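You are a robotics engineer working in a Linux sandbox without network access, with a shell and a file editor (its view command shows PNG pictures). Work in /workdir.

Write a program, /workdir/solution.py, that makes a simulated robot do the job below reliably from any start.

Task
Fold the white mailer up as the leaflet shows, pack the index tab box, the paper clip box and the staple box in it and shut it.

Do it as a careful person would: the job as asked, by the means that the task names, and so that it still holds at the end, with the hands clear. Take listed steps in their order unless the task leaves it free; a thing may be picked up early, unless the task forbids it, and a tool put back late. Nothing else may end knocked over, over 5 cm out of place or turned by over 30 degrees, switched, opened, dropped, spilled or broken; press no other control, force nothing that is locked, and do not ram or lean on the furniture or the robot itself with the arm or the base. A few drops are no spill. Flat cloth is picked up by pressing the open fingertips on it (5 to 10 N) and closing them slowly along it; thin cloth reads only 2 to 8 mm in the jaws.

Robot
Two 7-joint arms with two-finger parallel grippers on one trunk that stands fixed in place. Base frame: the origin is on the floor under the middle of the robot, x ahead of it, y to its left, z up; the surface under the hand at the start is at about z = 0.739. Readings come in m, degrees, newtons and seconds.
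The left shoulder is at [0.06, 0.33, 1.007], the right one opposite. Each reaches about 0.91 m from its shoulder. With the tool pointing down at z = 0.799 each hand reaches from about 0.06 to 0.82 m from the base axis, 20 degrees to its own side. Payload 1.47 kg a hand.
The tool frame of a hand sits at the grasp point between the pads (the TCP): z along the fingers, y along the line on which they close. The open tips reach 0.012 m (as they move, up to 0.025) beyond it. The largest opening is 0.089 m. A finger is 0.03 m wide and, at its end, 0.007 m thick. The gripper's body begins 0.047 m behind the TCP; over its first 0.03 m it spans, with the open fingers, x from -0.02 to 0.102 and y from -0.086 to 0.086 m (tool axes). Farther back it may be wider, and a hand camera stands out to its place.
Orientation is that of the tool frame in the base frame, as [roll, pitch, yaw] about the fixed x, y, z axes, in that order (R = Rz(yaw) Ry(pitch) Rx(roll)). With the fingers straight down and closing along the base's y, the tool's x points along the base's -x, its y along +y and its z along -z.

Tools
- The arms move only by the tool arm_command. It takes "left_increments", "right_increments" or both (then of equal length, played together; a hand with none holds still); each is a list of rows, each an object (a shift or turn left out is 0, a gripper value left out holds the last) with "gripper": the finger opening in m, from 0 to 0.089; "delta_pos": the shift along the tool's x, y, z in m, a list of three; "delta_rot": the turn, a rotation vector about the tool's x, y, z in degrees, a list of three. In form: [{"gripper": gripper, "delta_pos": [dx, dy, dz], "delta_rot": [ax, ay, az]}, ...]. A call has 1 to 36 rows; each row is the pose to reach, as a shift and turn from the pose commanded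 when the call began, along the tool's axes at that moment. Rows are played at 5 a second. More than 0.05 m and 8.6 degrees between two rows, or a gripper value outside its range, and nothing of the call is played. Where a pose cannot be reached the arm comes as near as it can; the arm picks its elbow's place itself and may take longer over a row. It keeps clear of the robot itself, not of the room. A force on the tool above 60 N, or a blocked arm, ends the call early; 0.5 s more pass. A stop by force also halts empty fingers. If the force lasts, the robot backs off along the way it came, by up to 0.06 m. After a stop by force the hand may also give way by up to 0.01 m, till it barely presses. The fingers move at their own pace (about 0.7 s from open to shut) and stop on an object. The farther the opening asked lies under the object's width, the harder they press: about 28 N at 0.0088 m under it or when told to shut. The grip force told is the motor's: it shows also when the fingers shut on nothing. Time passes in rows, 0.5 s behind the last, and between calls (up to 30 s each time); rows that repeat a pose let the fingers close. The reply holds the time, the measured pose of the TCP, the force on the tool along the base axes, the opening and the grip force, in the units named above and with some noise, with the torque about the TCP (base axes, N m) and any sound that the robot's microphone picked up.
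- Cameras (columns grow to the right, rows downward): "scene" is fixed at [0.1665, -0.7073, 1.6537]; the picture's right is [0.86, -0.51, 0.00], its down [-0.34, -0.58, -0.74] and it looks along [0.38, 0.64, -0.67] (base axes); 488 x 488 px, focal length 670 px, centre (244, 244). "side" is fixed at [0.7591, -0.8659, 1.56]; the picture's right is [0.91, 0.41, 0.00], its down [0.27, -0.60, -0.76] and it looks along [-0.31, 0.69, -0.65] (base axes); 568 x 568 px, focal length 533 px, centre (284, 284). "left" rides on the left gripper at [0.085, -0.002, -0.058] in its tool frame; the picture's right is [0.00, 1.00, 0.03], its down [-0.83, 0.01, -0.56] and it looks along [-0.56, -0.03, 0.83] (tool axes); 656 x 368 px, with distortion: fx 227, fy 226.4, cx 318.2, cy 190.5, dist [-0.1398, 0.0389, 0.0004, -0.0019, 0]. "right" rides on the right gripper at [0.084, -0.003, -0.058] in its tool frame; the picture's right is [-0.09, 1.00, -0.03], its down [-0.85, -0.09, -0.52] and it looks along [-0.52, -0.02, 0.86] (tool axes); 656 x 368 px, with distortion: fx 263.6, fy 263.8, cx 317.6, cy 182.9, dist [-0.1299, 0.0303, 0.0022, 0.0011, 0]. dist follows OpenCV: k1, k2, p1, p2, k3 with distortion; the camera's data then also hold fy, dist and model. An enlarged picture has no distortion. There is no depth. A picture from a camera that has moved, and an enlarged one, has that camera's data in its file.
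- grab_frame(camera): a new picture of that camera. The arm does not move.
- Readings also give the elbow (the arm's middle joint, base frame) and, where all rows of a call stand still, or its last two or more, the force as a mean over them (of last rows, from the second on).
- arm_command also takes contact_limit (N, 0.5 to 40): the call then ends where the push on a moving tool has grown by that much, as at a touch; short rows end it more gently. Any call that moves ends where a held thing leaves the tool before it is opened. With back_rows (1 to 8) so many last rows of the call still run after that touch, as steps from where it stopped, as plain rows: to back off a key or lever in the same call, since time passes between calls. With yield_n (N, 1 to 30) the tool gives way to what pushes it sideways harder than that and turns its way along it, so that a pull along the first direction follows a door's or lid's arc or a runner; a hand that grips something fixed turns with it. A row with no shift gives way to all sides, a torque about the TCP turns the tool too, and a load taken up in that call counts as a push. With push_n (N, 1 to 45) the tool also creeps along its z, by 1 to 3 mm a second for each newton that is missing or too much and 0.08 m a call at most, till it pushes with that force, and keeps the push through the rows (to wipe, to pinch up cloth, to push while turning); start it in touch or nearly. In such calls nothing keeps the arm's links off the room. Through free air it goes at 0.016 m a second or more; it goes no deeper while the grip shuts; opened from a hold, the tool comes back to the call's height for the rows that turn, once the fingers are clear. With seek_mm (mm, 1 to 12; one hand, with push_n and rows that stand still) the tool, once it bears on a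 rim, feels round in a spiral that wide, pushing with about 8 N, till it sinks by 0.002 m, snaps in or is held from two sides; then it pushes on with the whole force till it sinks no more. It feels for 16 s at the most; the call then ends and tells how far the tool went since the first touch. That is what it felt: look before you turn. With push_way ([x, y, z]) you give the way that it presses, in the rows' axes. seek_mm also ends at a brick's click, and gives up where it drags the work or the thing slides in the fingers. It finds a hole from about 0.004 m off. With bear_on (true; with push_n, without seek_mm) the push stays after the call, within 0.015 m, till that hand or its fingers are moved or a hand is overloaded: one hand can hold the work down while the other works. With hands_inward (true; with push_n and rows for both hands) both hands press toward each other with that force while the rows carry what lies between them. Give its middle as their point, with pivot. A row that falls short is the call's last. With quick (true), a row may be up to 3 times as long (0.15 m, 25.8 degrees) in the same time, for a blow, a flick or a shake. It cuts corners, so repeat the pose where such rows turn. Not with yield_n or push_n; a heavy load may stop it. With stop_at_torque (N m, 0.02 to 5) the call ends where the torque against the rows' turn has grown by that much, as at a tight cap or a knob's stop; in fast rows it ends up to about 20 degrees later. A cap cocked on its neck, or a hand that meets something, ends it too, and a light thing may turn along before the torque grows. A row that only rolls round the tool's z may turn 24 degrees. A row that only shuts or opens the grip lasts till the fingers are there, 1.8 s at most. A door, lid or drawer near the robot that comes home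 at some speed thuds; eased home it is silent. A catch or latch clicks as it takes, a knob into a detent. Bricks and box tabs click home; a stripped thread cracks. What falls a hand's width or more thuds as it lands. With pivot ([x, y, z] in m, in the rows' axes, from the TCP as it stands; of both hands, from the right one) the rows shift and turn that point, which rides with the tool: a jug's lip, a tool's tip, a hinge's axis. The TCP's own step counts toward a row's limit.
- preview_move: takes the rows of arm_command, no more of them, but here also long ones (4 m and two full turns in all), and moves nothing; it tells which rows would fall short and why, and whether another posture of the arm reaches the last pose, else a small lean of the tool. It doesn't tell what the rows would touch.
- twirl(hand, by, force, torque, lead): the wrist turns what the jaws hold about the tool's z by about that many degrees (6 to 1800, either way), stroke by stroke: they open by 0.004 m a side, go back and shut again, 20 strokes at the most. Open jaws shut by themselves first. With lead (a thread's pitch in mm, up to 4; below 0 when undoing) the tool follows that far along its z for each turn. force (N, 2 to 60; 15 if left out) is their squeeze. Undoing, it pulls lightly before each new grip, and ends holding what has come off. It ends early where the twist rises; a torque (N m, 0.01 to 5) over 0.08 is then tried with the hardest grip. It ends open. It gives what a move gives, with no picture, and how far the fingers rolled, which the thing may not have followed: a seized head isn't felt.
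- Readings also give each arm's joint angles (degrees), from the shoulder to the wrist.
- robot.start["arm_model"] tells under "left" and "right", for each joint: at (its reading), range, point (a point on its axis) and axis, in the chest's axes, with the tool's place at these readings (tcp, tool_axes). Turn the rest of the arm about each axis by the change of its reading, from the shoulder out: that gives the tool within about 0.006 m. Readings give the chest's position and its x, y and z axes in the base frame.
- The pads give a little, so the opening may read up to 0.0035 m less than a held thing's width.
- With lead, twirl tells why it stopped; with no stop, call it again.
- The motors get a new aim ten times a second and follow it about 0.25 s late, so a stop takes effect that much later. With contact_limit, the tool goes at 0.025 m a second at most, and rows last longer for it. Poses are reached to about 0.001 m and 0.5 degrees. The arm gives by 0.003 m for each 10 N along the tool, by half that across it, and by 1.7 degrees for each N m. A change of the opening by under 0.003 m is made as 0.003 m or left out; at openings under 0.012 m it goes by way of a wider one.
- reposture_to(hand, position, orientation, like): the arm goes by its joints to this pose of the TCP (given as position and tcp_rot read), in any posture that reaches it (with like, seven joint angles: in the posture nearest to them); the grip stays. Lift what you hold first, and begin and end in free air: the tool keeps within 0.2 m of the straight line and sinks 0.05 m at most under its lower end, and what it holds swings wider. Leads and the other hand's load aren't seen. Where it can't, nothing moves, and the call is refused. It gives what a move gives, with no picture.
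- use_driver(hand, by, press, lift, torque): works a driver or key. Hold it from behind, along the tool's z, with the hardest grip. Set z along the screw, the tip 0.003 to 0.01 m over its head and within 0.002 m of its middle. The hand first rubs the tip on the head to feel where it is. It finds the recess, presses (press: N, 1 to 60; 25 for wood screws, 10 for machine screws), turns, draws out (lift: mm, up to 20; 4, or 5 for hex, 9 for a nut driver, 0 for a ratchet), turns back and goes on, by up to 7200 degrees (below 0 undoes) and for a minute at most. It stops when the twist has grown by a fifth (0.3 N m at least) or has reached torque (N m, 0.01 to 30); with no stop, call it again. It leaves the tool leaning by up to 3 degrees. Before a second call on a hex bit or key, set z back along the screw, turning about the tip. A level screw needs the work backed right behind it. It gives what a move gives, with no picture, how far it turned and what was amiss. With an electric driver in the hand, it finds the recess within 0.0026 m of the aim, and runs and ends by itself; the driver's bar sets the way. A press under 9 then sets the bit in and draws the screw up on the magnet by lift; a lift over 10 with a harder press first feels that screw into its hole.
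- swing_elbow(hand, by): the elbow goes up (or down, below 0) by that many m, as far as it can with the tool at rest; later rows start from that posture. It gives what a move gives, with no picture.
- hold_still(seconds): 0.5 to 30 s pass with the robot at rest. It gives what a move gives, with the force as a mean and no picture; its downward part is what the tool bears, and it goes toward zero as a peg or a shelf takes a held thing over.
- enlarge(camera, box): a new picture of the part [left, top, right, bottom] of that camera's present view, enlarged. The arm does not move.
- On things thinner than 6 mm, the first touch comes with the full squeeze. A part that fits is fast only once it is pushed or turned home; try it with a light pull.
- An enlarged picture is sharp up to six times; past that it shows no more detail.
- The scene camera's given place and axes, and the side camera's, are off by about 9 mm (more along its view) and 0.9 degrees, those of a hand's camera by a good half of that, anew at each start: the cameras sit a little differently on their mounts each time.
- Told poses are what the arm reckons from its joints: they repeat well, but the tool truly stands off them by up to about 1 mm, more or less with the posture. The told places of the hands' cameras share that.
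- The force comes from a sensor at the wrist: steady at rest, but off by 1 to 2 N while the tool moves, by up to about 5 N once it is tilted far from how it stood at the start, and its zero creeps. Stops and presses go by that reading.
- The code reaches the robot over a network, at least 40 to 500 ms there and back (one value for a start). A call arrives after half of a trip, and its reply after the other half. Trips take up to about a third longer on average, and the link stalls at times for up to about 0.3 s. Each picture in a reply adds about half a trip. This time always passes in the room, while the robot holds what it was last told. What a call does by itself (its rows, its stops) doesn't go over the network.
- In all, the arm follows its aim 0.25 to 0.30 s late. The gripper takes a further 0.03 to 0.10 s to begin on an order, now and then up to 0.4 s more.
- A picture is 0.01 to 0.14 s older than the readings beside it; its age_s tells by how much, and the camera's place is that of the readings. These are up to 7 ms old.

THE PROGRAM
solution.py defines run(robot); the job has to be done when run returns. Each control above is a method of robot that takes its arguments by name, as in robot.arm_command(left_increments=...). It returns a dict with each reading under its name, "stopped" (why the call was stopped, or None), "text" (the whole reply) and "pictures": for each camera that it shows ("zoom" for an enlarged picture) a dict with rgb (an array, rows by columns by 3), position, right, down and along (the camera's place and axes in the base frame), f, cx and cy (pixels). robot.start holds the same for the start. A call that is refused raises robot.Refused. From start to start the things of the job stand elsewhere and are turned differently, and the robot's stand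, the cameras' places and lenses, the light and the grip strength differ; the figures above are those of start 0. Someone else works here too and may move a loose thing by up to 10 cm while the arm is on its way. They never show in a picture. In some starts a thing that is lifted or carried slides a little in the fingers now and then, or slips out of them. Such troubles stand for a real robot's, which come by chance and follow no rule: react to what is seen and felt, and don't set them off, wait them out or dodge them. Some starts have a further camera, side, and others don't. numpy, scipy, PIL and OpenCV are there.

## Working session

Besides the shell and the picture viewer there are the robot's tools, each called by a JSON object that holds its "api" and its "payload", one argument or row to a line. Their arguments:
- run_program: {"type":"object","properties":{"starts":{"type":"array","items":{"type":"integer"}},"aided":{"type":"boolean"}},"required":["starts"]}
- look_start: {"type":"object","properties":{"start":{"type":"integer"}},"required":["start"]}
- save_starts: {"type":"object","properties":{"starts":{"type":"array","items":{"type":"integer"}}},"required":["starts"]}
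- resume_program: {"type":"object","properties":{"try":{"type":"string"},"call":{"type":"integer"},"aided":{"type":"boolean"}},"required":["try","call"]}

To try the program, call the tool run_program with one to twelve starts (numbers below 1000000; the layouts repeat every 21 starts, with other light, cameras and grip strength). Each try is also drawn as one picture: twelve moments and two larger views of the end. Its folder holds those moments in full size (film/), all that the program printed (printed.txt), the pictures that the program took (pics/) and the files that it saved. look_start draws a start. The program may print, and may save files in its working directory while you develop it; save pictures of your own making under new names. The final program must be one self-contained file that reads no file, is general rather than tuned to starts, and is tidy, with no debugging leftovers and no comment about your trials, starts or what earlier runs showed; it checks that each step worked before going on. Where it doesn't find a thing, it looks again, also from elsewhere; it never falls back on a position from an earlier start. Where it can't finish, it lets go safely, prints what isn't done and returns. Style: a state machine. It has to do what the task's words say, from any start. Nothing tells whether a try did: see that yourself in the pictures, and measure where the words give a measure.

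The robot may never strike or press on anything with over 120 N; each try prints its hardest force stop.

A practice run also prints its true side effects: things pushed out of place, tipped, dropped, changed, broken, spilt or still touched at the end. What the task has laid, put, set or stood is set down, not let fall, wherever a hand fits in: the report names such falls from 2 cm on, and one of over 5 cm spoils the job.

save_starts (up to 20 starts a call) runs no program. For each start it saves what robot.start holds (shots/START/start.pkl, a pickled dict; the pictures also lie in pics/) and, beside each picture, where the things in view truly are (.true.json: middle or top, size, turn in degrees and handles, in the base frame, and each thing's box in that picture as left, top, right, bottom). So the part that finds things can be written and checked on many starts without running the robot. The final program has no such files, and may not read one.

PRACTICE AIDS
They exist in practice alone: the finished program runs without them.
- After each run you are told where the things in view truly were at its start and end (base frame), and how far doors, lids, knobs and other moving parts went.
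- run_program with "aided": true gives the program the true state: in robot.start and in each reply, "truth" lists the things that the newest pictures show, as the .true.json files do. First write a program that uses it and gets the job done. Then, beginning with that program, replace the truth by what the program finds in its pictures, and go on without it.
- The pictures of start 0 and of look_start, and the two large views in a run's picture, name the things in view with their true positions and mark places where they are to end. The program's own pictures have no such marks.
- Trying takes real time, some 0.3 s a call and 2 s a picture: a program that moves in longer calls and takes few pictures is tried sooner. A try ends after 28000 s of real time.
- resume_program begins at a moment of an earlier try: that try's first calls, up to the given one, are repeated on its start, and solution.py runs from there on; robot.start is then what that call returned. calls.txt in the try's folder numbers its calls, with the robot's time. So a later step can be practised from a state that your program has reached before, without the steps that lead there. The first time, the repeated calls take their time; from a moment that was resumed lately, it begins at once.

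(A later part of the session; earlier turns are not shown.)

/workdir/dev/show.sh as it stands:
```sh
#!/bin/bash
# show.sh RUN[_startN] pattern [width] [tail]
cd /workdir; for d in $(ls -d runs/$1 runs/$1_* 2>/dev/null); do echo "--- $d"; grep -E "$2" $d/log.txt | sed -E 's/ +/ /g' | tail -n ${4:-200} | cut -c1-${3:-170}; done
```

```bash
cd /workdir && dev/show.sh 072 '^(==|!!|  [A-Z])|lock_side.*\| .' 130
```

```text
--- runs/072_start9
== lock the first side call 183 t=310
#214 t=357 lock_side L(69.3 12.4 76.5) F(2 -1 5) | i+=38 r+=61 o+=90 lid=0
#215 t=360 lock_side L(79.5 13.2 72.1) F(1 0 1) o72.9 | i+=31 r+=48
#216 t=362 lock_side L(82.6 13.8 32.3) F(-1 1 2) o23.2 | i+=95 r+=67 back=91
#217 t=364 lock_side L(80.0 13.1 21.9) F(1 4 6) o34.5/1 | i+=91 o+=88
#218 t=365 lock_side L(89.4 12.5 21.5) F(5 2 8) o9.2/21 | i+=115 r+=65 o+=90
#219 t=366 lock_side L(88.6 12.3 21.1) F(-2 0 4) o13.6 | i+=111
#220 t=368 lock_side L(88.2 9.8 17.6) F(2 10 22) o13.1 | i+=107 r+=70
#221 t=369 lock_side L(89.1 9.7 17.8) F(2 4 16) o10.3/21 | i+=110
#223 t=373 lock_side L(89.3 10.1 23.0) F(-0 -1 6) o50.4 | i+=92 r+=66
#224 t=374 lock_side L(90.4 14.2 92.5) F(-0 -0 -0) o50.4 | i+=63 r+=40 o+=51
!! FAILURE lock the first side : the tabs did not click home
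== time 374 real 94 cpu 4
```

```bash
cd /workdir && wc -l src/* && cat src/a_base.py
```

```text
  305 src/a_base.py
  182 src/c_model.py
  303 src/d_vision.py
  102 src/e_scene.py
  413 src/f_fold.py
  203 src/g_pack.py
  104 src/h_lid.py
   35 src/i_run.py
 1647 total
"""Fold the white mailer up, pack the three small boxes in it and shut it.

Lengths are in metres, angles in degrees, forces in newtons. The mailer frame has its origin on
the desk under the middle of the base panel, y towards the lid and z up. The work is done with
the lid towards the robot, so that the left hand serves side +1 (+x) and the right hand side -1.
"""
from collections import namedtuple
from copy import copy
from functools import partial
from itertools import product, takewhile

import cv2
import numpy as np
from scipy.ndimage import binary_fill_holes
from scipy.spatial import ConvexHull
from scipy.spatial.transform import Rotation

X, Y, UP = np.eye(3)
SIDES = (1, -1)
Pose = namedtuple('Pose', 'p R g')      # place and axes of the TCP, finger opening


class Failure(Exception):
    """A step did not work."""


# ---------------------------------------------------------------- geometry

def sin(a):
    return np.sin(np.radians(a))


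def cos(a):
    return np.cos(np.radians(a))


def bearing(v):
    return np.degrees(np.arctan2(v[1], v[0]))


def wrap(a):
    return (a + 180) % 360 - 180


def norm(v):
    return np.linalg.norm(v, axis=-1)


def unit(v):
    return np.asarray(v, float) / norm(v)[..., None]


def rot(axis, a):
    x, y, z = axis
    K = np.array([[0, -z, y], [z, 0, -x], [-y, x, 0]])
    return np.eye(3) + sin(a) * K + (1 - cos(a)) * K @ K


def from_rotvec(v):
    return Rotation.from_rotvec(v, degrees=True).as_matrix()


def to_rotvec(R):
    return Rotation.from_matrix(R).as_rotvec(degrees=True)


def hand_axes(camera, lean=0, towards=0):
    """Fingers down, camera at one bearing, the wrist leaning towards another."""
    return rot([-sin(towards), cos(towards), 0], lean) @ rot(UP, camera) @ np.diag([1., -1, -1])


def mirror(side, R):
    """Tool axes that are given for side +1, for either side."""
    return R if side > 0 else np.diag([-1., 1, 1]) @ R @ np.diag([1., -1, 1])


# ---------------------------------------------------------------- the robot

FINGER = np.array([0.0155, 0.0055])     # half width and thickness of a fingertip
WIDEST = 0.089


def tip_length(g):
    """How far the fingertips stand beyond the TCP at this opening."""
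    return np.sqrt(0.055 ** 2 - (g / 2 - 0.009) ** 2) - 0.03


def hand_blocks(g):
    """Low and high corners of boxes, in the tool frame, that cover a hand."""
    tip, half = tip_length(g), g / 2
    blocks = [((-0.024, -0.05, -0.08), (0.024, 0.05, -0.045)), ((-0.056, -0.052, -0.3), (0.042, 0.052, -0.077))]
    for side in SIDES:
        for x, y0, y1, z0, z1 in ((0.018, half - 0.002, half + 0.014, tip - 0.04, tip + 0.002),
                                  (0.018, half - 0.008, half + 0.026, tip - 0.062, tip - 0.036),
                                  (0.018, 0, 0.054 + 0.38 * g, -0.08, tip - 0.056)):
            y0, y1 = sorted((side * y0, side * y1))
            blocks.append(((-x, y0, z0), (x, y1, z1)))
    return np.array(blocks)


class Arm:
    """An arm's model, its latest readings and the pose that it was last told."""
    STIFFNESS = np.array([1800, 1500, 900, 900, 1000, 900, 800.])

    def __init__(self, name, start):
        self.name = name
        self.model = start['arm_model'][name]
        self.chest = np.array(start['chest position'])
        self.shoulder = self.chest + self.model['point'][0]
        self.errors = np.zeros(9)       # the camera's shift and turn on its mount, and the arm's shift
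        self.bearing_on = False
        self.read(start)
        self.aim = self.pose._replace(g=min(max(self.pose.g, 0), WIDEST))
        self.trust = 1

    def read(self, reply):
        R = Rotation.from_euler('xyz', reply[self.name + '_tcp_rot'], degrees=True).as_matrix()
        self.pose = Pose(reply[self.name + '_position'] + self.errors[6:], R, reply[self.name + '_opening'])
        self.force = np.array(reply[self.name + '_ft_force'])
        self.squeeze = reply[self.name + '_grasp_force']
        self.joints = reply[self.name + '_joint angles']

    def forget_aim(self):
        self.aim = self.pose._replace(g=self.aim.g)
        self.trust = 0

    def settle(self):
        """In free air the measured pose scatters about the commanded one."""
        self.trust = 1 if norm(self.pose.p - self.aim.p) > 0.003 else min(self.trust + 1, 4)
        turn = from_rotvec(to_rotvec(self.pose.R @ self.aim.R.T) / self.trust)
        self.aim = Pose(self.aim.p + (self.pose.p - self.aim.p) / self.trust, turn @ self.aim.R, self.aim.g)

    def tip(self):
        return self.pose.p + self.pose.R[:, 2] * tip_length(self.pose.g)

    def shifted(self, by, g=None):
        return Pose(self.aim.p + by, self.aim.R, self.aim.g if g is None else g)

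    def forward(self, joints):
        """The tool's place, its axes and the Jacobian."""
        R, t, points, axes = np.eye(3), self.chest, [], []
        for point, axis, at, q in zip(self.model['point'], unit(self.model['axis']), self.model['at'], joints):
            points.append(R @ point + t)
            axes.append(R @ axis)
            turn = rot(axis, q - at)
            R, t = R @ turn, t + R @ (point - turn @ point)
        p = R @ self.model['tcp'] + t
        return p, R @ np.transpose(self.model['tool_axes']), np.c_[np.cross(axes, p - points), axes].T

    def posture(self, pose):
        """Joint angles for a pose, with the elbow straight up."""
        way = bearing(pose.p - 0.25 * pose.R[:, 2] - self.shoulder)
        q = np.array([way * self.model['axis'][0][2], 15, 0, 110, 0, 60, 0])
        for _ in range(80):
            p, R, J = self.forward(q)
            J[:, 2] = 0
            miss = np.r_[pose.p - p, np.radians(to_rotvec(pose.R @ R.T))]
            step = np.degrees(J.T @ np.linalg.solve(J @ J.T + 1e-4 * np.eye(6), miss))
            q += step / max(1, abs(step).max() / 17)
        return wrap(q)

    def strain(self, pose):
        """Distance from shoulder to wrist, and the wrist's roll, that a pose calls for."""
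        x, y, z = (pose.p - 0.247 * pose.R[:, 2] - self.shoulder) @ pose.R
        return np.hypot(np.hypot(x, y) - 0.076, z), abs(bearing((x, y)))

    def reaches(self, pose):
        stretch, roll = self.strain(pose)
        return 0.13 < stretch < 0.642 and roll < 150

    def drawn_in(self, pose):
        """The pose, moved towards the shoulder at its height till it is well within reach."""
        while self.strain(pose)[0] > 0.61:
            pose = pose._replace(p=pose.p + 0.01 * unit((self.shoulder - pose.p) * (1, 1, 0)))
        return pose

    def give(self, force):
        """The shift of the aim that makes the tool press with this force."""
        J = self.forward(self.joints)[2][:3]
        return (J / self.STIFFNESS) @ J.T @ force + 0.00026 * np.asarray(force)

    def lean_and_roll(self, pose):
        """Tool axes as a lean and a bearing that never winds the camera past the shoulder."""
        axis = np.cross(-UP, pose.R[:, 2])
        lean = axis / max(norm(axis), 1e-9) * bearing((-pose.R[2, 2], norm(axis)))
        outwards = bearing(pose.p - 0.2 * pose.R[:, 2] - self.shoulder)
        return np.r_[lean[:2], outwards + wrap(bearing(from_rotvec(-lean) @ pose.R[:, 0]) - outwards)]

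    def leg(self, a, b, count):
        """So many poses on the way from a to b."""
        u, v = self.lean_and_roll(a), self.lean_and_roll(b)
        poses = []
        for t in np.arange(1, count + 1) / count:
            w = u + (v - u) * t
            poses.append(Pose(a.p + (b.p - a.p) * t, from_rotvec([w[0], w[1], 0]) @ hand_axes(w[2]), b.g))
        return poses

    def rows_for(self, a, b, step):
        count = int(norm(b.p - a.p) / step) + 1
        while True:
            poses = [a] + self.leg(a, b, count)
            turn = max(norm(to_rotvec(p.R.T @ q.R)) for p, q in zip(poses, poses[1:]))
            if turn < 8.3:
                return count
            count = max(count + 1, int(count * turn / 8.3))


class Hands:
    """Moves both arms through poses in the base frame."""

    def __init__(self, robot):
        self.robot = robot
        self.arms = {1: Arm('left', robot.start), -1: Arm('right', robot.start)}
        self.heard = ''

    def __getitem__(self, side):
        return self.arms[side]

    def take(self, reply):
        for arm in self.arms.values():
            arm.read(reply)
        self.heard += reply['text'].partition('heard')[2].partition('\n')[0]
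        return reply

    def play(self, ways, step=0.03, carrying=False, **limits):
        """Go through the poses of each side's way, in time with each other. True after a touch."""
        length = max(len(way) for way in ways.values())
        ways = {self[side]: list(way) + [way[-1]] * (length - len(way)) for side, way in ways.items()}
        while any(ways.values()):
            rows = {arm: [arm.aim] for arm in ways}
            for goals in zip(*ways.values()):
                count = max(arm.rows_for(rows[arm][-1], goal, step) for arm, goal in zip(ways, goals))
                for arm, goal in zip(ways, goals):
                    rows[arm] += arm.leg(rows[arm][-1], goal, count)
            reply = self.command({arm: way[1:37] for arm, way in rows.items()}, limits)
            done = 37
            if reply['stopped']:
                if 'left the tool' in reply['text']:
                    if carrying:
                        raise Failure('it slipped out of the fingers')
                    done = int(reply['text'].split('stopped in row ')[1].split()[0].strip(':'))
                elif 'contact_limit' in limits:
                    return True
                else:
                    raise Failure('an arm was stopped: %s' % reply['stopped'])
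            ways = {arm: way[done:] for arm, way in rows.items()}
        return False

    def command(self, rows, limits):
        increments = {}
        for arm, poses in rows.items():
            p0, R0, _ = arm.aim
            increments[arm.name + '_increments'] = [
                dict(delta_pos=((p - p0) @ R0).tolist(), delta_rot=to_rotvec(R0.T @ R).tolist(),
                     gripper=float(np.clip(g, 0, WIDEST))) for p, R, g in poses]
        reply = self.take(self.robot.arm_command(**increments, **limits))
        for arm, poses in rows.items():
            arm.aim, arm.bearing_on = poses[-1], 'bear_on' in limits
            if reply['stopped'] or 'push_n' in limits or 'now the measured' in reply['text']:
                arm.forget_aim()
        return reply

    def go(self, side, *poses, **options):
        return self.play({side: poses}, **options)

    def fly(self, ways, **options):
        """A quick move that ends in free air."""
        self.play(ways, step=0.045, **options)
        for side in ways:
            self[side].settle()

    def unwind(self, side, pose):
        """Go to a pose high above the desk and take the plain posture there."""
        arm = self[side]
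        try:
            self.take(self.robot.reposture_to(
                hand=arm.name, position=(pose.p - arm.errors[6:]).tolist(), like=arm.posture(pose).tolist(),
                orientation=Rotation.from_matrix(pose.R).as_euler('xyz', degrees=True).tolist()))
            arm.forget_aim()
        except self.robot.Refused:
            pass
        self.fly({side: [pose]})

    def bear_down(self, side, force):
        """Press down from where the hand is, and go on pressing."""
        arm = self[side]
        way = unit(arm.give(-UP)) @ arm.aim.R
        self.go(side, *[arm.aim] * 6, push_n=force, push_way=way.tolist(), bear_on=True)

    def lift_off(self, side, height=0.03):
        """Take the load off the hand without dragging, then raise it."""
        arm = self[side]
        unload = arm.give(arm.force)
        self.go(side, arm.shifted(unload), arm.shifted(unload + UP * height))
        arm.settle()

    def look(self, *sides):
        views = []
        for side in sides:
            name = self[side].name
            picture = self.robot.grab_frame(camera=name)['pictures'][name]
            views.append(View(picture, self[side].errors, [arm.pose for arm in self.arms.values()]))
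        return views
```

```bash
cd /workdir && cat src/f_fold.py
```

```text
# ---------------------------------------------------------------- bringing the blank into place

PIVOT = np.array([0, 0.04, 0])          # the middle of the smallest circle round the blank
WORK_YAW = 90


def pad_pose(mailer, point, R, outwards, g, side=1):
    """The pose that sets the lower edge of the outer finger's pad at a point."""
    return mailer.pose(point, R, g, Y * g / 2 * np.sign(R[:, 1] @ outwards), side)


def way_to_work_place(scene):
    """The blank at each step of sliding to the work place and then turning there.

    The work place is as near as it can be with the lid's wings still on the desk."""
    mailer = scene.mailer
    for goal in np.linspace((0.49, 0), (0.53, -0.03), 5):
        if scene.plan.read(scene.margin, goal + (-0.185, 0.104)) > 0.01:
            break
    start, turn = mailer.to_base(PIVOT)[:2], wrap(WORK_YAW - mailer['yaw'])
    steps = [(place, 0) for place in np.linspace(start, goal, int(norm(goal - start) / 0.015) + 2)]
    steps += [(goal, angle) for angle in np.linspace(0, turn, int(abs(turn) / 5) + 2)]
    way = []
    for place, angle in steps:
        x, y = place - (rot(UP, mailer['yaw'] + angle) @ PIVOT)[:2]
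        way.append(mailer.altered(dict(x=x, y=y, yaw=mailer['yaw'] + angle)))
    return way


def feel_desk(hands, poses, doubt=0.0014):
    """Lower open fingers till they touch the desk. Returns how far under these poses each went."""
    hands.play({side: [pose._replace(p=pose.p + UP * (doubt + z)) for z in (0.007, 0.002)] for side, pose in poses.items()})
    free = {side: hands[side].force[2] for side in poses}
    depths, feeling = {}, list(poses)
    for depth in np.arange(-doubt, doubt + 0.004, 0.0007):
        depths.update(dict.fromkeys(feeling, depth))
        hands.play({side: [poses[side]._replace(p=poses[side].p - UP * depth)] for side in feeling})
        feeling = [side for side in feeling if hands[side].force[2] - free[side] < 1.2]
        if not feeling:
            return depths
    raise Failure('the fingers did not meet the desk')


def place_blank(scene, hands):
    """Cage the blank between two finger pads in opposite inside corners, and steer it."""
    mailer = scene.mailer

    def cage(blank, side, corner, flips, gap=0, z=0):
        corner = side * np.r_[corner, 0]
        R = hand_axes(flips[side > 0] - 45 * corner[0] * corner[1], 6, bearing(corner))
        return pad_pose(blank, corner * (0.153 + gap, 0.067 + gap, 0) + UP * z, R, corner, 0.06)

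    def workable(*grip):
        return list(takewhile(lambda blank: all(hands[side].reaches(cage(blank, side, *grip)) for side in SIDES)
                              and (blank.axes @ np.r_[grip[0] * np.array([0.153, 0.067]), 0])[1] > 0.05,
                              way_to_work_place(scene)))

    for _ in range(5):
        goal = way_to_work_place(scene)[-1]
        if norm(goal.origin - mailer.origin) < 0.012 and abs(goal['yaw'] - mailer['yaw']) < 4:
            return
        grip = max(product(product(SIDES, SIDES), product((0, 180), repeat=2)), key=lambda grip: (
            len(workable(*grip)),
            -sum(np.dot(hands[side].strain(cage(mailer, side, *grip)), (500, 1)) ** 2 for side in SIDES)))
        scene.turn_hands({side: cage(mailer, side, *grip) for side in SIDES})
        scene.approach(lambda: {side: [cage(mailer, side, *grip, 0.008, z) for z in (0.12, 0.04)] for side in SIDES})
        way = workable(*grip)
        if not way:
            continue
        depths = feel_desk(hands, {side: cage(mailer, side, *grip, 0.008) for side in SIDES}, 0.004)
        hands.play({side: [cage(blank, side, *grip, 0, 0.0007 - depths[side]) for blank in way] for side in SIDES})
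        mailer.state.update(way[-1].state)
        hands.fly({side: [cage(mailer, side, *grip, 0.004), cage(mailer, side, *grip, 0.008, 0.12)] for side in SIDES})
        scene.locate()
    raise Failure('the blank did not come to the work place')


def calibrate(scene, hands):
    """Learn each arm's own error from a touch of the desk, and its camera's from close views of the blank."""
    mailer = scene.mailer

    def by_blank(side, z):
        return pad_pose(mailer, [0.23, -0.1, z], hand_axes(-90, 4, 0), X, 0.06, side)

    scene.turn_hands({side: by_blank(side, 0) for side in SIDES})
    scene.approach(lambda: {side: [by_blank(side, 0.03)] for side in SIDES})
    feel_desk(hands, {side: by_blank(side, 0) for side in SIDES}, 0.004)
    rises = {side: by_blank(side, 0).p[2] - hands[side].pose.p[2] for side in SIDES}
    hands.fly({side: [by_blank(side, 0.03)] for side in SIDES})
    views = []
    for point, axes in (((0.12, -0.02, 0.03), (-90,)), ((0.12, 0.06, 0.05), (0,)), ((0.21, 0.04, 0.1), (-150,)),
                        ((0.16, 0.03, 0.22), (-60, 15, 0)), ((0.21, -0.07, 0.12), (-90, 45, 0))):
        hands.fly({side: [mailer.pose(point, hand_axes(*axes), side=side)] for side in SIDES})
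        views += hands.look(*SIDES)
    before = {side: hands[side].errors[6:].copy() for side in SIDES}
    for side in SIDES:
        hands[side].errors[8] += rises[side]
    fit(mailer, views, dict(x=0.005, y=0.005, yaw=2), (10, 6, 3, 1.5, 1.5), [hands[side].errors for side in SIDES])
    for side, arm in hands.arms.items():
        arm.aim = arm.shifted(arm.errors[6:] - before[side])
    if agreement(mailer, views) < scene.SURE:
        raise Failure('the views of the blank do not agree')


# ---------------------------------------------------------------- folding the tray

def hold_pose(mailer, side, spot, R, z=0):
    """Shut fingers on the flat board."""
    return mailer.pose([*spot, BOARD + FINGER @ abs(R[2, :2]) + z], R, side=side)


def hold_down(scene, hands, side, spot, R, force=30):
    hands.go(side, *(hold_pose(scene.mailer, side, spot, R, z) for z in (0.008, 0.002, -0.001)), step=0.012)
    hands.bear_down(side, force)


def hold_side_panel(scene, hands, side):
    """Let one hand pin the blank down by its flat side panel, and bring the other one to wait."""
    mailer, spot, R = scene.mailer, (0.146, 0), hand_axes(-90, 45, 0)
    if hands[side].bearing_on:
        return
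    scene.approach(lambda: {side: [scene.ready(side), hold_pose(mailer, side, spot, R, 0.02)]})
    hold_down(scene, hands, side, spot, R)
    if hands[-side].bearing_on:
        hands.lift_off(-side)
    hands.fly({-side: [scene.ready(-side)]})


class FreeEdge:
    """A panel's edge that lies on the desk, some length outwards from a point of its hinge."""

    def __init__(self, mailer, hinge, outwards, length, camera, g=0.06, lean=4.2):
        self.mailer, self.hinge, self.outwards, self.length, self.g = mailer, np.r_[hinge, 0.], outwards, length, g
        self.R = hand_axes(camera, lean, camera + 90 * np.sign(sin(bearing(outwards) - camera)))

    def pad(self, out, z, angle=0):
        """The pad's lower edge keeps in line with the edge of the panel, which stands at an angle."""
        axis = np.cross(self.R[:, 0], rot(np.cross(self.outwards, UP), angle) @ self.R[:, 0])
        R = from_rotvec(np.degrees(axis)) @ self.R
        return pad_pose(self.mailer, self.hinge + self.outwards * out + UP * z, R, self.outwards, self.g)

    def hover(self, z):
        return self.pad(self.length + 0.007, z)

    def pry(self, hands, side, push, top, slant=0):
        """Press the pad on the edge, towards the hinge, and lift the panel by friction.

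        slant: how far the edge's normal points along x."""
        arm = hands[side]

        def radial(angle):
            return self.outwards * cos(angle) + UP * sin(angle)

        def pressing(angle, force):
            lift = radial(angle + 90) * min(0.2, angle * 0.017) / self.length
            radius = self.length - 0.00017 * force
            pose = self.pad(radius * cos(angle), radius * sin(angle), angle)
            return pose._replace(p=pose.p + arm.give(self.mailer.axes @ (lift - (radial(angle) + X * slant) * force)))

        free = arm.force
        self.hinge[2] -= feel_desk(hands, {side: self.hover(0)})[side] + 0.0002
        hands.go(side, pressing(0, 0), pressing(0, push / 2))
        for angles, force in ((0,), push + 1), ((0,), push + 1), ((1, 2), push), ((5, 9, 14), push), ((19, 24), push):
            hands.go(side, *(pressing(angle, force) for angle in angles))
            felt = (arm.force - free) @ self.mailer.axes @ radial(angles[-1])
            self.length -= np.clip((force - felt) * 0.0006, -0.002, 0.002)
        hands.go(side, *(pressing(angle, push * (1.3 - angle / 80)) for angle in np.linspace(30, top, 4)))
        z = self.length * sin(top * 0.45)
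        hands.go(side, pressing(top * 0.85, push * 0.4), pressing(top * 0.65, push / 4), pressing(top / 2, 0),
                 self.pad(self.length + 0.01, z), self.pad(self.length + 0.01, z + 0.03))
        arm.settle()


def lift_front(scene, hands):
    """Raise the front wall's edge far enough for a finger to get behind it."""
    mailer, spot, R = scene.mailer, (0, 0.022), hand_axes(-90, 35, 0)
    edge = FreeEdge(mailer, (-0.04, -0.054), -Y, 0.065, 180)
    scene.turn_hands({1: hold_pose(mailer, 1, spot, R), -1: edge.hover(0)})
    scene.approach(lambda: {1: [hold_pose(mailer, 1, spot, R, 0.02)], -1: [edge.hover(0.02)]})
    hold_down(scene, hands, 1, spot, R)
    edge.pry(hands, -1, 12, 48)
    hands.lift_off(1)
    hands.fly({1: [scene.ready(1)], -1: [edge.hover(0.08)]})
    scene.check({'front': (14, 8, 60)})


def lift_back(scene, hands):
    """The same for the back wall, which is lifted with the lid by a wing's edge."""
    edge = FreeEdge(scene.mailer, (0.104, 0.054), Y, 0.155, 160, 0.08, 3)
    hold_side_panel(scene, hands, 1)
    scene.approach(lambda: {-1: [edge.hover(0.08), edge.hover(0.03)]})
    edge.pry(hands, -1, 8, 52, 0.3)
    scene.check({'back': (13, 9, 60)})


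def sweep_wall(scene, hands, way, length, keys):
    """Fold a long wall well past upright with shut fingers, for it springs back.

    Each key holds the wall's angle, the finger's x, its depth under the edge and its two leans."""
    arm, out, wall = hands[-1], way * Y, 'back' if way > 0 else 'front'

    def finger(angle, x, depth, lean, sideways, press=0):
        R = rot(X, -way * lean) @ hand_axes(180, sideways, 0)
        radial, normal = out * cos(angle) + UP * sin(angle), out * sin(angle) - UP * cos(angle)
        edge = np.array([x, way * 0.054, BOARD / 2]) + radial * length + normal * BOARD / 2
        upwards = out * sin(lean) + UP * cos(lean) if angle < 90 - lean else radial
        return scene.mailer.pose(edge - upwards * depth + (out * cos(lean) - UP * sin(lean)) * (FINGER[1] - press), R)

    keys = [key for key in keys if key[0] > scene.mailer[wall] - 7]
    angle, x, depth, lean, sideways = keys[0][:5]
    above = finger(angle, x, depth, lean, sideways, -0.015)
    above = above._replace(p=above.p + UP * 0.06)
    hands.fly({-1: [above._replace(g=arm.aim.g), above, finger(angle, x, depth - 0.003, lean, sideways, -0.012)]})
    hands.go(-1, *(finger(*key) for key in keys), step=0.04)
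    push_way = unit(arm.give(scene.mailer.axes @ (-UP - 0.4 * out))) @ arm.aim.R
    hands.go(-1, *[arm.aim] * 7, push_n=22, push_way=push_way.tolist())
    arm.aim = arm.shifted(-arm.give(arm.force))
    back = [(150, *keys[-1][1:5])] + [key[:5] for key in keys[-2::-1] if key[0] > 72] + [(68, *keys[0][1:5])]
    hands.go(-1, *(finger(*key) for key in back))
    hands.fly({-1: [arm.shifted(UP * (0.1 if way > 0 else 0.045))]})
    scene.mailer.state.update({(wall + ' ear', side): -10 for side in SIDES})


def fold_back(scene, hands):
    hold_side_panel(scene, hands, 1)
    keys = [(angle, 0.112, 0.018, 25, 10) for angle in (12, 18, 26, 35, 45, 55, 65, 77, 89, 101)]
    keys += [(112, 0.105, 0.025, 25, 5), (122, 0.075, 0.04, 22, 0), (129, 0.045, 0.07, 17, 0),
             (135, 0.02, 0.103, 10, 0), (146, 0.02, 0.106, 5, 0)]
    sweep_wall(scene, hands, 1, 0.157, keys)
    hands.fly({-1: [scene.mailer.pose(point, hand_axes(180)) for point in ([0.05, -0.05, 0.26], [-0.03, -0.135, 0.12])]})
    scene.check({'back': (78, 66, 100), 'lid': (6, -10, 30)})


def fold_front(scene, hands):
    hold_side_panel(scene, hands, 1)
    sweep_wall(scene, hands, -1, 0.065, [(angle, -0.045, 0.012, 8, -10, 0.002) for angle in range(14, 147, 12)])
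    hands.fly({-1: [scene.mailer.pose([-0.19, -0.1, 0.13], hand_axes(-110)), scene.ready(-1)]})
    scene.check({'front': (78, 66, 100)})


def fold_ears(scene, hands, side):
    """Fold both ears of a side flat against their walls, from where they spring back to square."""
    mailer, R = scene.mailer, hand_axes(-90, 45, 0)
    hold_side_panel(scene, hands, -side)
    for wall, way, tilts in ('front', -1, (10, 0, 0, 0)), ('back', 1, (-10, 0, 2, 24)):
        upright = mailer[wall]
        up, inwards = way * Y * cos(upright) + UP * sin(upright), UP * cos(upright) - way * Y * sin(upright)

        def finger(angle, gap=0):
            tilted = rot(X, np.interp(angle, (0, 50, 115, 170), tilts)) @ R
            behind = X * sin(angle) - inwards * cos(angle)
            point = ((0.0905, way * 0.054, 0) + up * 0.008 + (X * cos(angle) + inwards * sin(angle)) * 0.037
                     + behind * (FINGER @ abs(behind @ tilted)[:2] + BOARD / 2 + gap))
            point[2] = 0.011 + 0.05 * cos(upright) * max(0, sin(angle))
            return mailer.pose(point, tilted, side=side)

        start = mailer[wall + ' ear', side] - 4
        if start > 74:
            continue
        way_in = [[0.17, way * 0.02, 0.03]] + [[0.17, way * 0.09, 0.03], [0.145, way * 0.095, 0.02]] * int(start < 20)
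        hands.fly({side: [mailer.pose(point, R, side=side) for point in way_in]})
        hands.go(side, finger(start, 0.01), *map(finger, np.linspace(start, 176, 13)), finger(176))
        hands.go(side, *map(finger, (161, 135, 110)),
                 *(mailer.pose(point, R, side=side) for point in ([0.09, 0, 0.03], [0.14, 0, 0.035])))
    hands.fly({side: [scene.ready(side)]})
    scene.check({(ear, side): (87, 78 if side > 0 else 65, 115) for ear in ('front ear', 'back ear')})


def lift_side(scene, hands, side):
    """Pry a side's edge off the desk."""
    edge = FreeEdge(scene.mailer, (side * 0.162, -0.025), side * X, 0.07, -90)
    scene.approach(lambda: {side: [edge.hover(0.08), edge.hover(0.02)]})
    edge.pry(hands, side, 8, 55)
    scene.check({('inner', side): (19, 11, 70)})


def draw_walls(scene, hands, side, openings):
    """Close the jaws over the slanting tops of a side's ears: that draws the long walls upright."""
    def over_ears(g, force=16, out=0, up=0):
        z = BOARD / 2 + np.sqrt(0.0667 ** 2 - (0.054 - g / 2 - FINGER[1]) ** 2)
        pose = scene.mailer.pose([0.092 + out, 0, z + up], hand_axes(180, 86, 0), g, (-FINGER[0], 0, -0.016), side)
        return pose._replace(p=pose.p + hands[side].give(-UP * force))

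    if hands[side].bearing_on:
        g = openings[0]
        hands.lift_off(side)
        hands.fly({side: [scene.mailer.pose([0.17, 0, 0.07], hand_axes(-90, 45, 0), side=side),
                          over_ears(g, 0, 0.05, 0.03), over_ears(g, 0, 0, 0.012)]})
        scene.locate()
        hands.go(side, over_ears(g, 0, 0, 0.001), over_ears(g, 8), over_ears(g))
    hands.go(side, *map(over_ears, openings))
    scene.mailer.state.update(dict.fromkeys(('front', 'back'), np.interp(openings[-1], (0.022, 0.054), (90, 76))))


def at_side(mailer, side, x, z, g, outwards=0, forwards=30):
    """The pose that puts the lower corner of the inner finger's pad at a point, with two leans."""
    R = rot(Y, outwards) @ hand_axes(-90, forwards, -90)
    return mailer.pose([x, 0, z], R, g, (FINGER[0], g / 2, 0), side)


def round_hinge(mailer, side, z, angle, radius, lean=40, g=0):
    """The fingertip at a place about the side's lower or upper hinge, which is at height z."""
    return at_side(mailer, side, 0.093 + radius * cos(angle), z + radius * sin(angle), g, lean, min(10 + angle / 3, 30))


def roll_pose(mailer, side, angle, lean, radius=0.05):
    """One finger keeps the outer wall upright while the other holds the inner wall at an angle."""
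    top = np.array([0.093, 0.067])
    rim = 90 + np.interp(angle, (90, 210, 270), (5, 20, 60))
    normal, closing = np.array([sin(angle), -cos(angle)]), np.array([-cos(lean), sin(lean)])
    x, z = inner = (top + 0.0065 * np.array([cos(rim), sin(rim)]) + radius * np.array([cos(angle), sin(angle)])
                    + normal * (BOARD / 2 + 0.005 * max(0, -normal @ closing)))
    g = max((inner - top) @ closing + BOARD / 2, (top[0] - x + BOARD / 2) / cos(lean))
    return at_side(mailer, side, x, z, g, lean)


def astride(mailer, side, z, g):
    """The jaws across a finished side wall."""
    return mailer.pose([0.09, -0.012, z], hand_axes(-90, 7, -90), g, side=side)


def raise_side(scene, hands, side):
    """Take a side up on shut fingers. They keep near its edge, so that only the lowest crease yields."""
    at = partial(round_hinge, scene.mailer, side, 0)
    hands.fly({side: [at(30, 0.17, g=hands[side].aim.g), at(19, 0.187), at(10, 0.18)]})
    hands.go(side, at(2.4, 0.157), at(2.2, 0.147), at(2.4, 0.135), at(8, 0.1295), at(19, 0.126), at(29, 0.124),
             *(at(angle, 0.121) for angle in range(40, 101, 12)), at(89, 0.09), step=0.014)
    scene.mailer.state.update({('rim', side): 5, ('inner', side): 22})
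    scene.check({('outer', side): (88, 65, 115)})


def lock_side(scene, hands, side):
    """Roll the inner wall over the ears, pinch it upright and press its tabs into their slots."""
    mailer, arm = scene.mailer, hands[side]
    at = partial(round_hinge, mailer, side, 0.067)

    def jaws(thickness, g, palm=0):
        pose = at_side(mailer, side, 0.0945 - thickness / 2 - g / 2, 0.007 if palm else 0.012, g)
        return pose._replace(p=pose.p + arm.give(-UP * palm))

    # only a push close to it folds the first of the two creases on top
    hands.go(side, *(at(angle, 0.019 + angle * 0.00004) for angle in range(100, 181, 16)), at(180, 0.028))
    hands.go(side, at(160, 0.04, 26), *(at(152, 0.05, 12, g) for g in np.linspace(0, 0.073, 7)), at(165, 0.052, 25, 0.073))
    hands.go(side, *(roll_pose(mailer, side, *key)
                     for key in ((180, 25, 0.048), (198, 12), (210, 8), (225, 4), (240, 0), (252, 0))))
    hands.heard, thickness = '', 0.024
    hands.go(side, at_side(mailer, side, 0.063, 0.025, 0.034), jaws(0.029, 0.034))
    for _ in range(7):
        hands.go(side, *[jaws(max(thickness - 0.008, 0.0095), 0)] * 2)
        thickness = arm.pose.g
        hands.go(side, jaws(thickness, thickness + 0.004))
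        if thickness < 0.0105:
            break
    hands.go(side, jaws(0.0095, 0.0135, 15), step=0.004)
    hands.go(side, *[jaws(0.0095, 0, 15)] * 2)
    hands.go(side, jaws(0.0095, 0.0135, 15), jaws(0.0095, 0.0135, 38), step=0.004)
    hands.go(side, jaws(0.0095, 0.0135), jaws(0.0095, 0.05), step=0.008)
    hands.go(side, at_side(mailer, side, 0.065, 0.085, 0.05))
    mailer.state.update({'front': 90, 'back': 90, ('front ear', side): 90, ('back ear', side): 90,
                         ('outer', side): 90, ('rim', side): 93, ('inner', side): 87})
    if 'click' not in hands.heard:
        raise Failure('the tabs did not click home')


def grip_wall(scene, hands, side, force):
    wall = partial(astride, scene.mailer, side)
    hands.go(side, wall(0.09, 0.035), wall(0.04, 0.035), wall(0.04, 0), wall(0.04, 0))
    hands.go(side, hands[side].shifted(hands[side].give(-UP * force)), step=0.005)


def spread_ears(scene, hands, side):
    """Open the jaws between a side's ears, so that they stand inside the line of the outer wall."""
    def between(x, z, g):
        return scene.mailer.pose([x, 0, z], hand_axes(180, 70, 0), g, side=side)

    hands.fly({side: [between(0.125, 0.06, 0.01), between(0.115, 0.028, 0.01)]})
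    hands.go(side, *(between(x, 0.028, g) for x, g in (
        (0.09, 0.01), (0.075, 0.02), (0.06, 0.04), (0.058, 0.06), (0.058, 0.08), (0.058, WIDEST), (0.058, WIDEST),
        (0.058, 0.04), (0.075, 0.02), (0.115, 0.02))), between(0.15, 0.07, 0.02))


def fold_first_side(scene, hands):
    hold_side_panel(scene, hands, -1)
    lift_side(scene, hands, 1)
    draw_walls(scene, hands, -1, (0.078, 0.07, 0.062, 0.054))
    raise_side(scene, hands, 1)
    draw_walls(scene, hands, -1, (0.046, 0.038, 0.03, 0.022))
    lock_side(scene, hands, 1)
    hands.lift_off(-1)
    hands.fly({-1: [hands[-1].shifted(scene.mailer.axes @ X * -0.06)]})
    scene.locate()


def fold_second_side(scene, hands):
    grip_wall(scene, hands, 1, 22)
    spread_ears(scene, hands, -1)
    lift_side(scene, hands, -1)
    raise_side(scene, hands, -1)
    lock_side(scene, hands, -1)
    hands.fly({-1: [scene.ready(-1)]})


def place_tray(scene, hands):
    """Draw the tray nearer, where both hands reach round the lid."""
    mailer = scene.mailer
    hands.lift_off(1, 0.002)
    mailer.state.update(x=0.45, y=0, yaw=WORK_YAW)
    wall = partial(astride, mailer, 1)
    hands.go(1, wall(0.042, 0), wall(0.04, 0), wall(0.04, 0.035), wall(0.09, 0.035))
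    hands.fly({1: [scene.ready(1)]})
    scene.locate()
```

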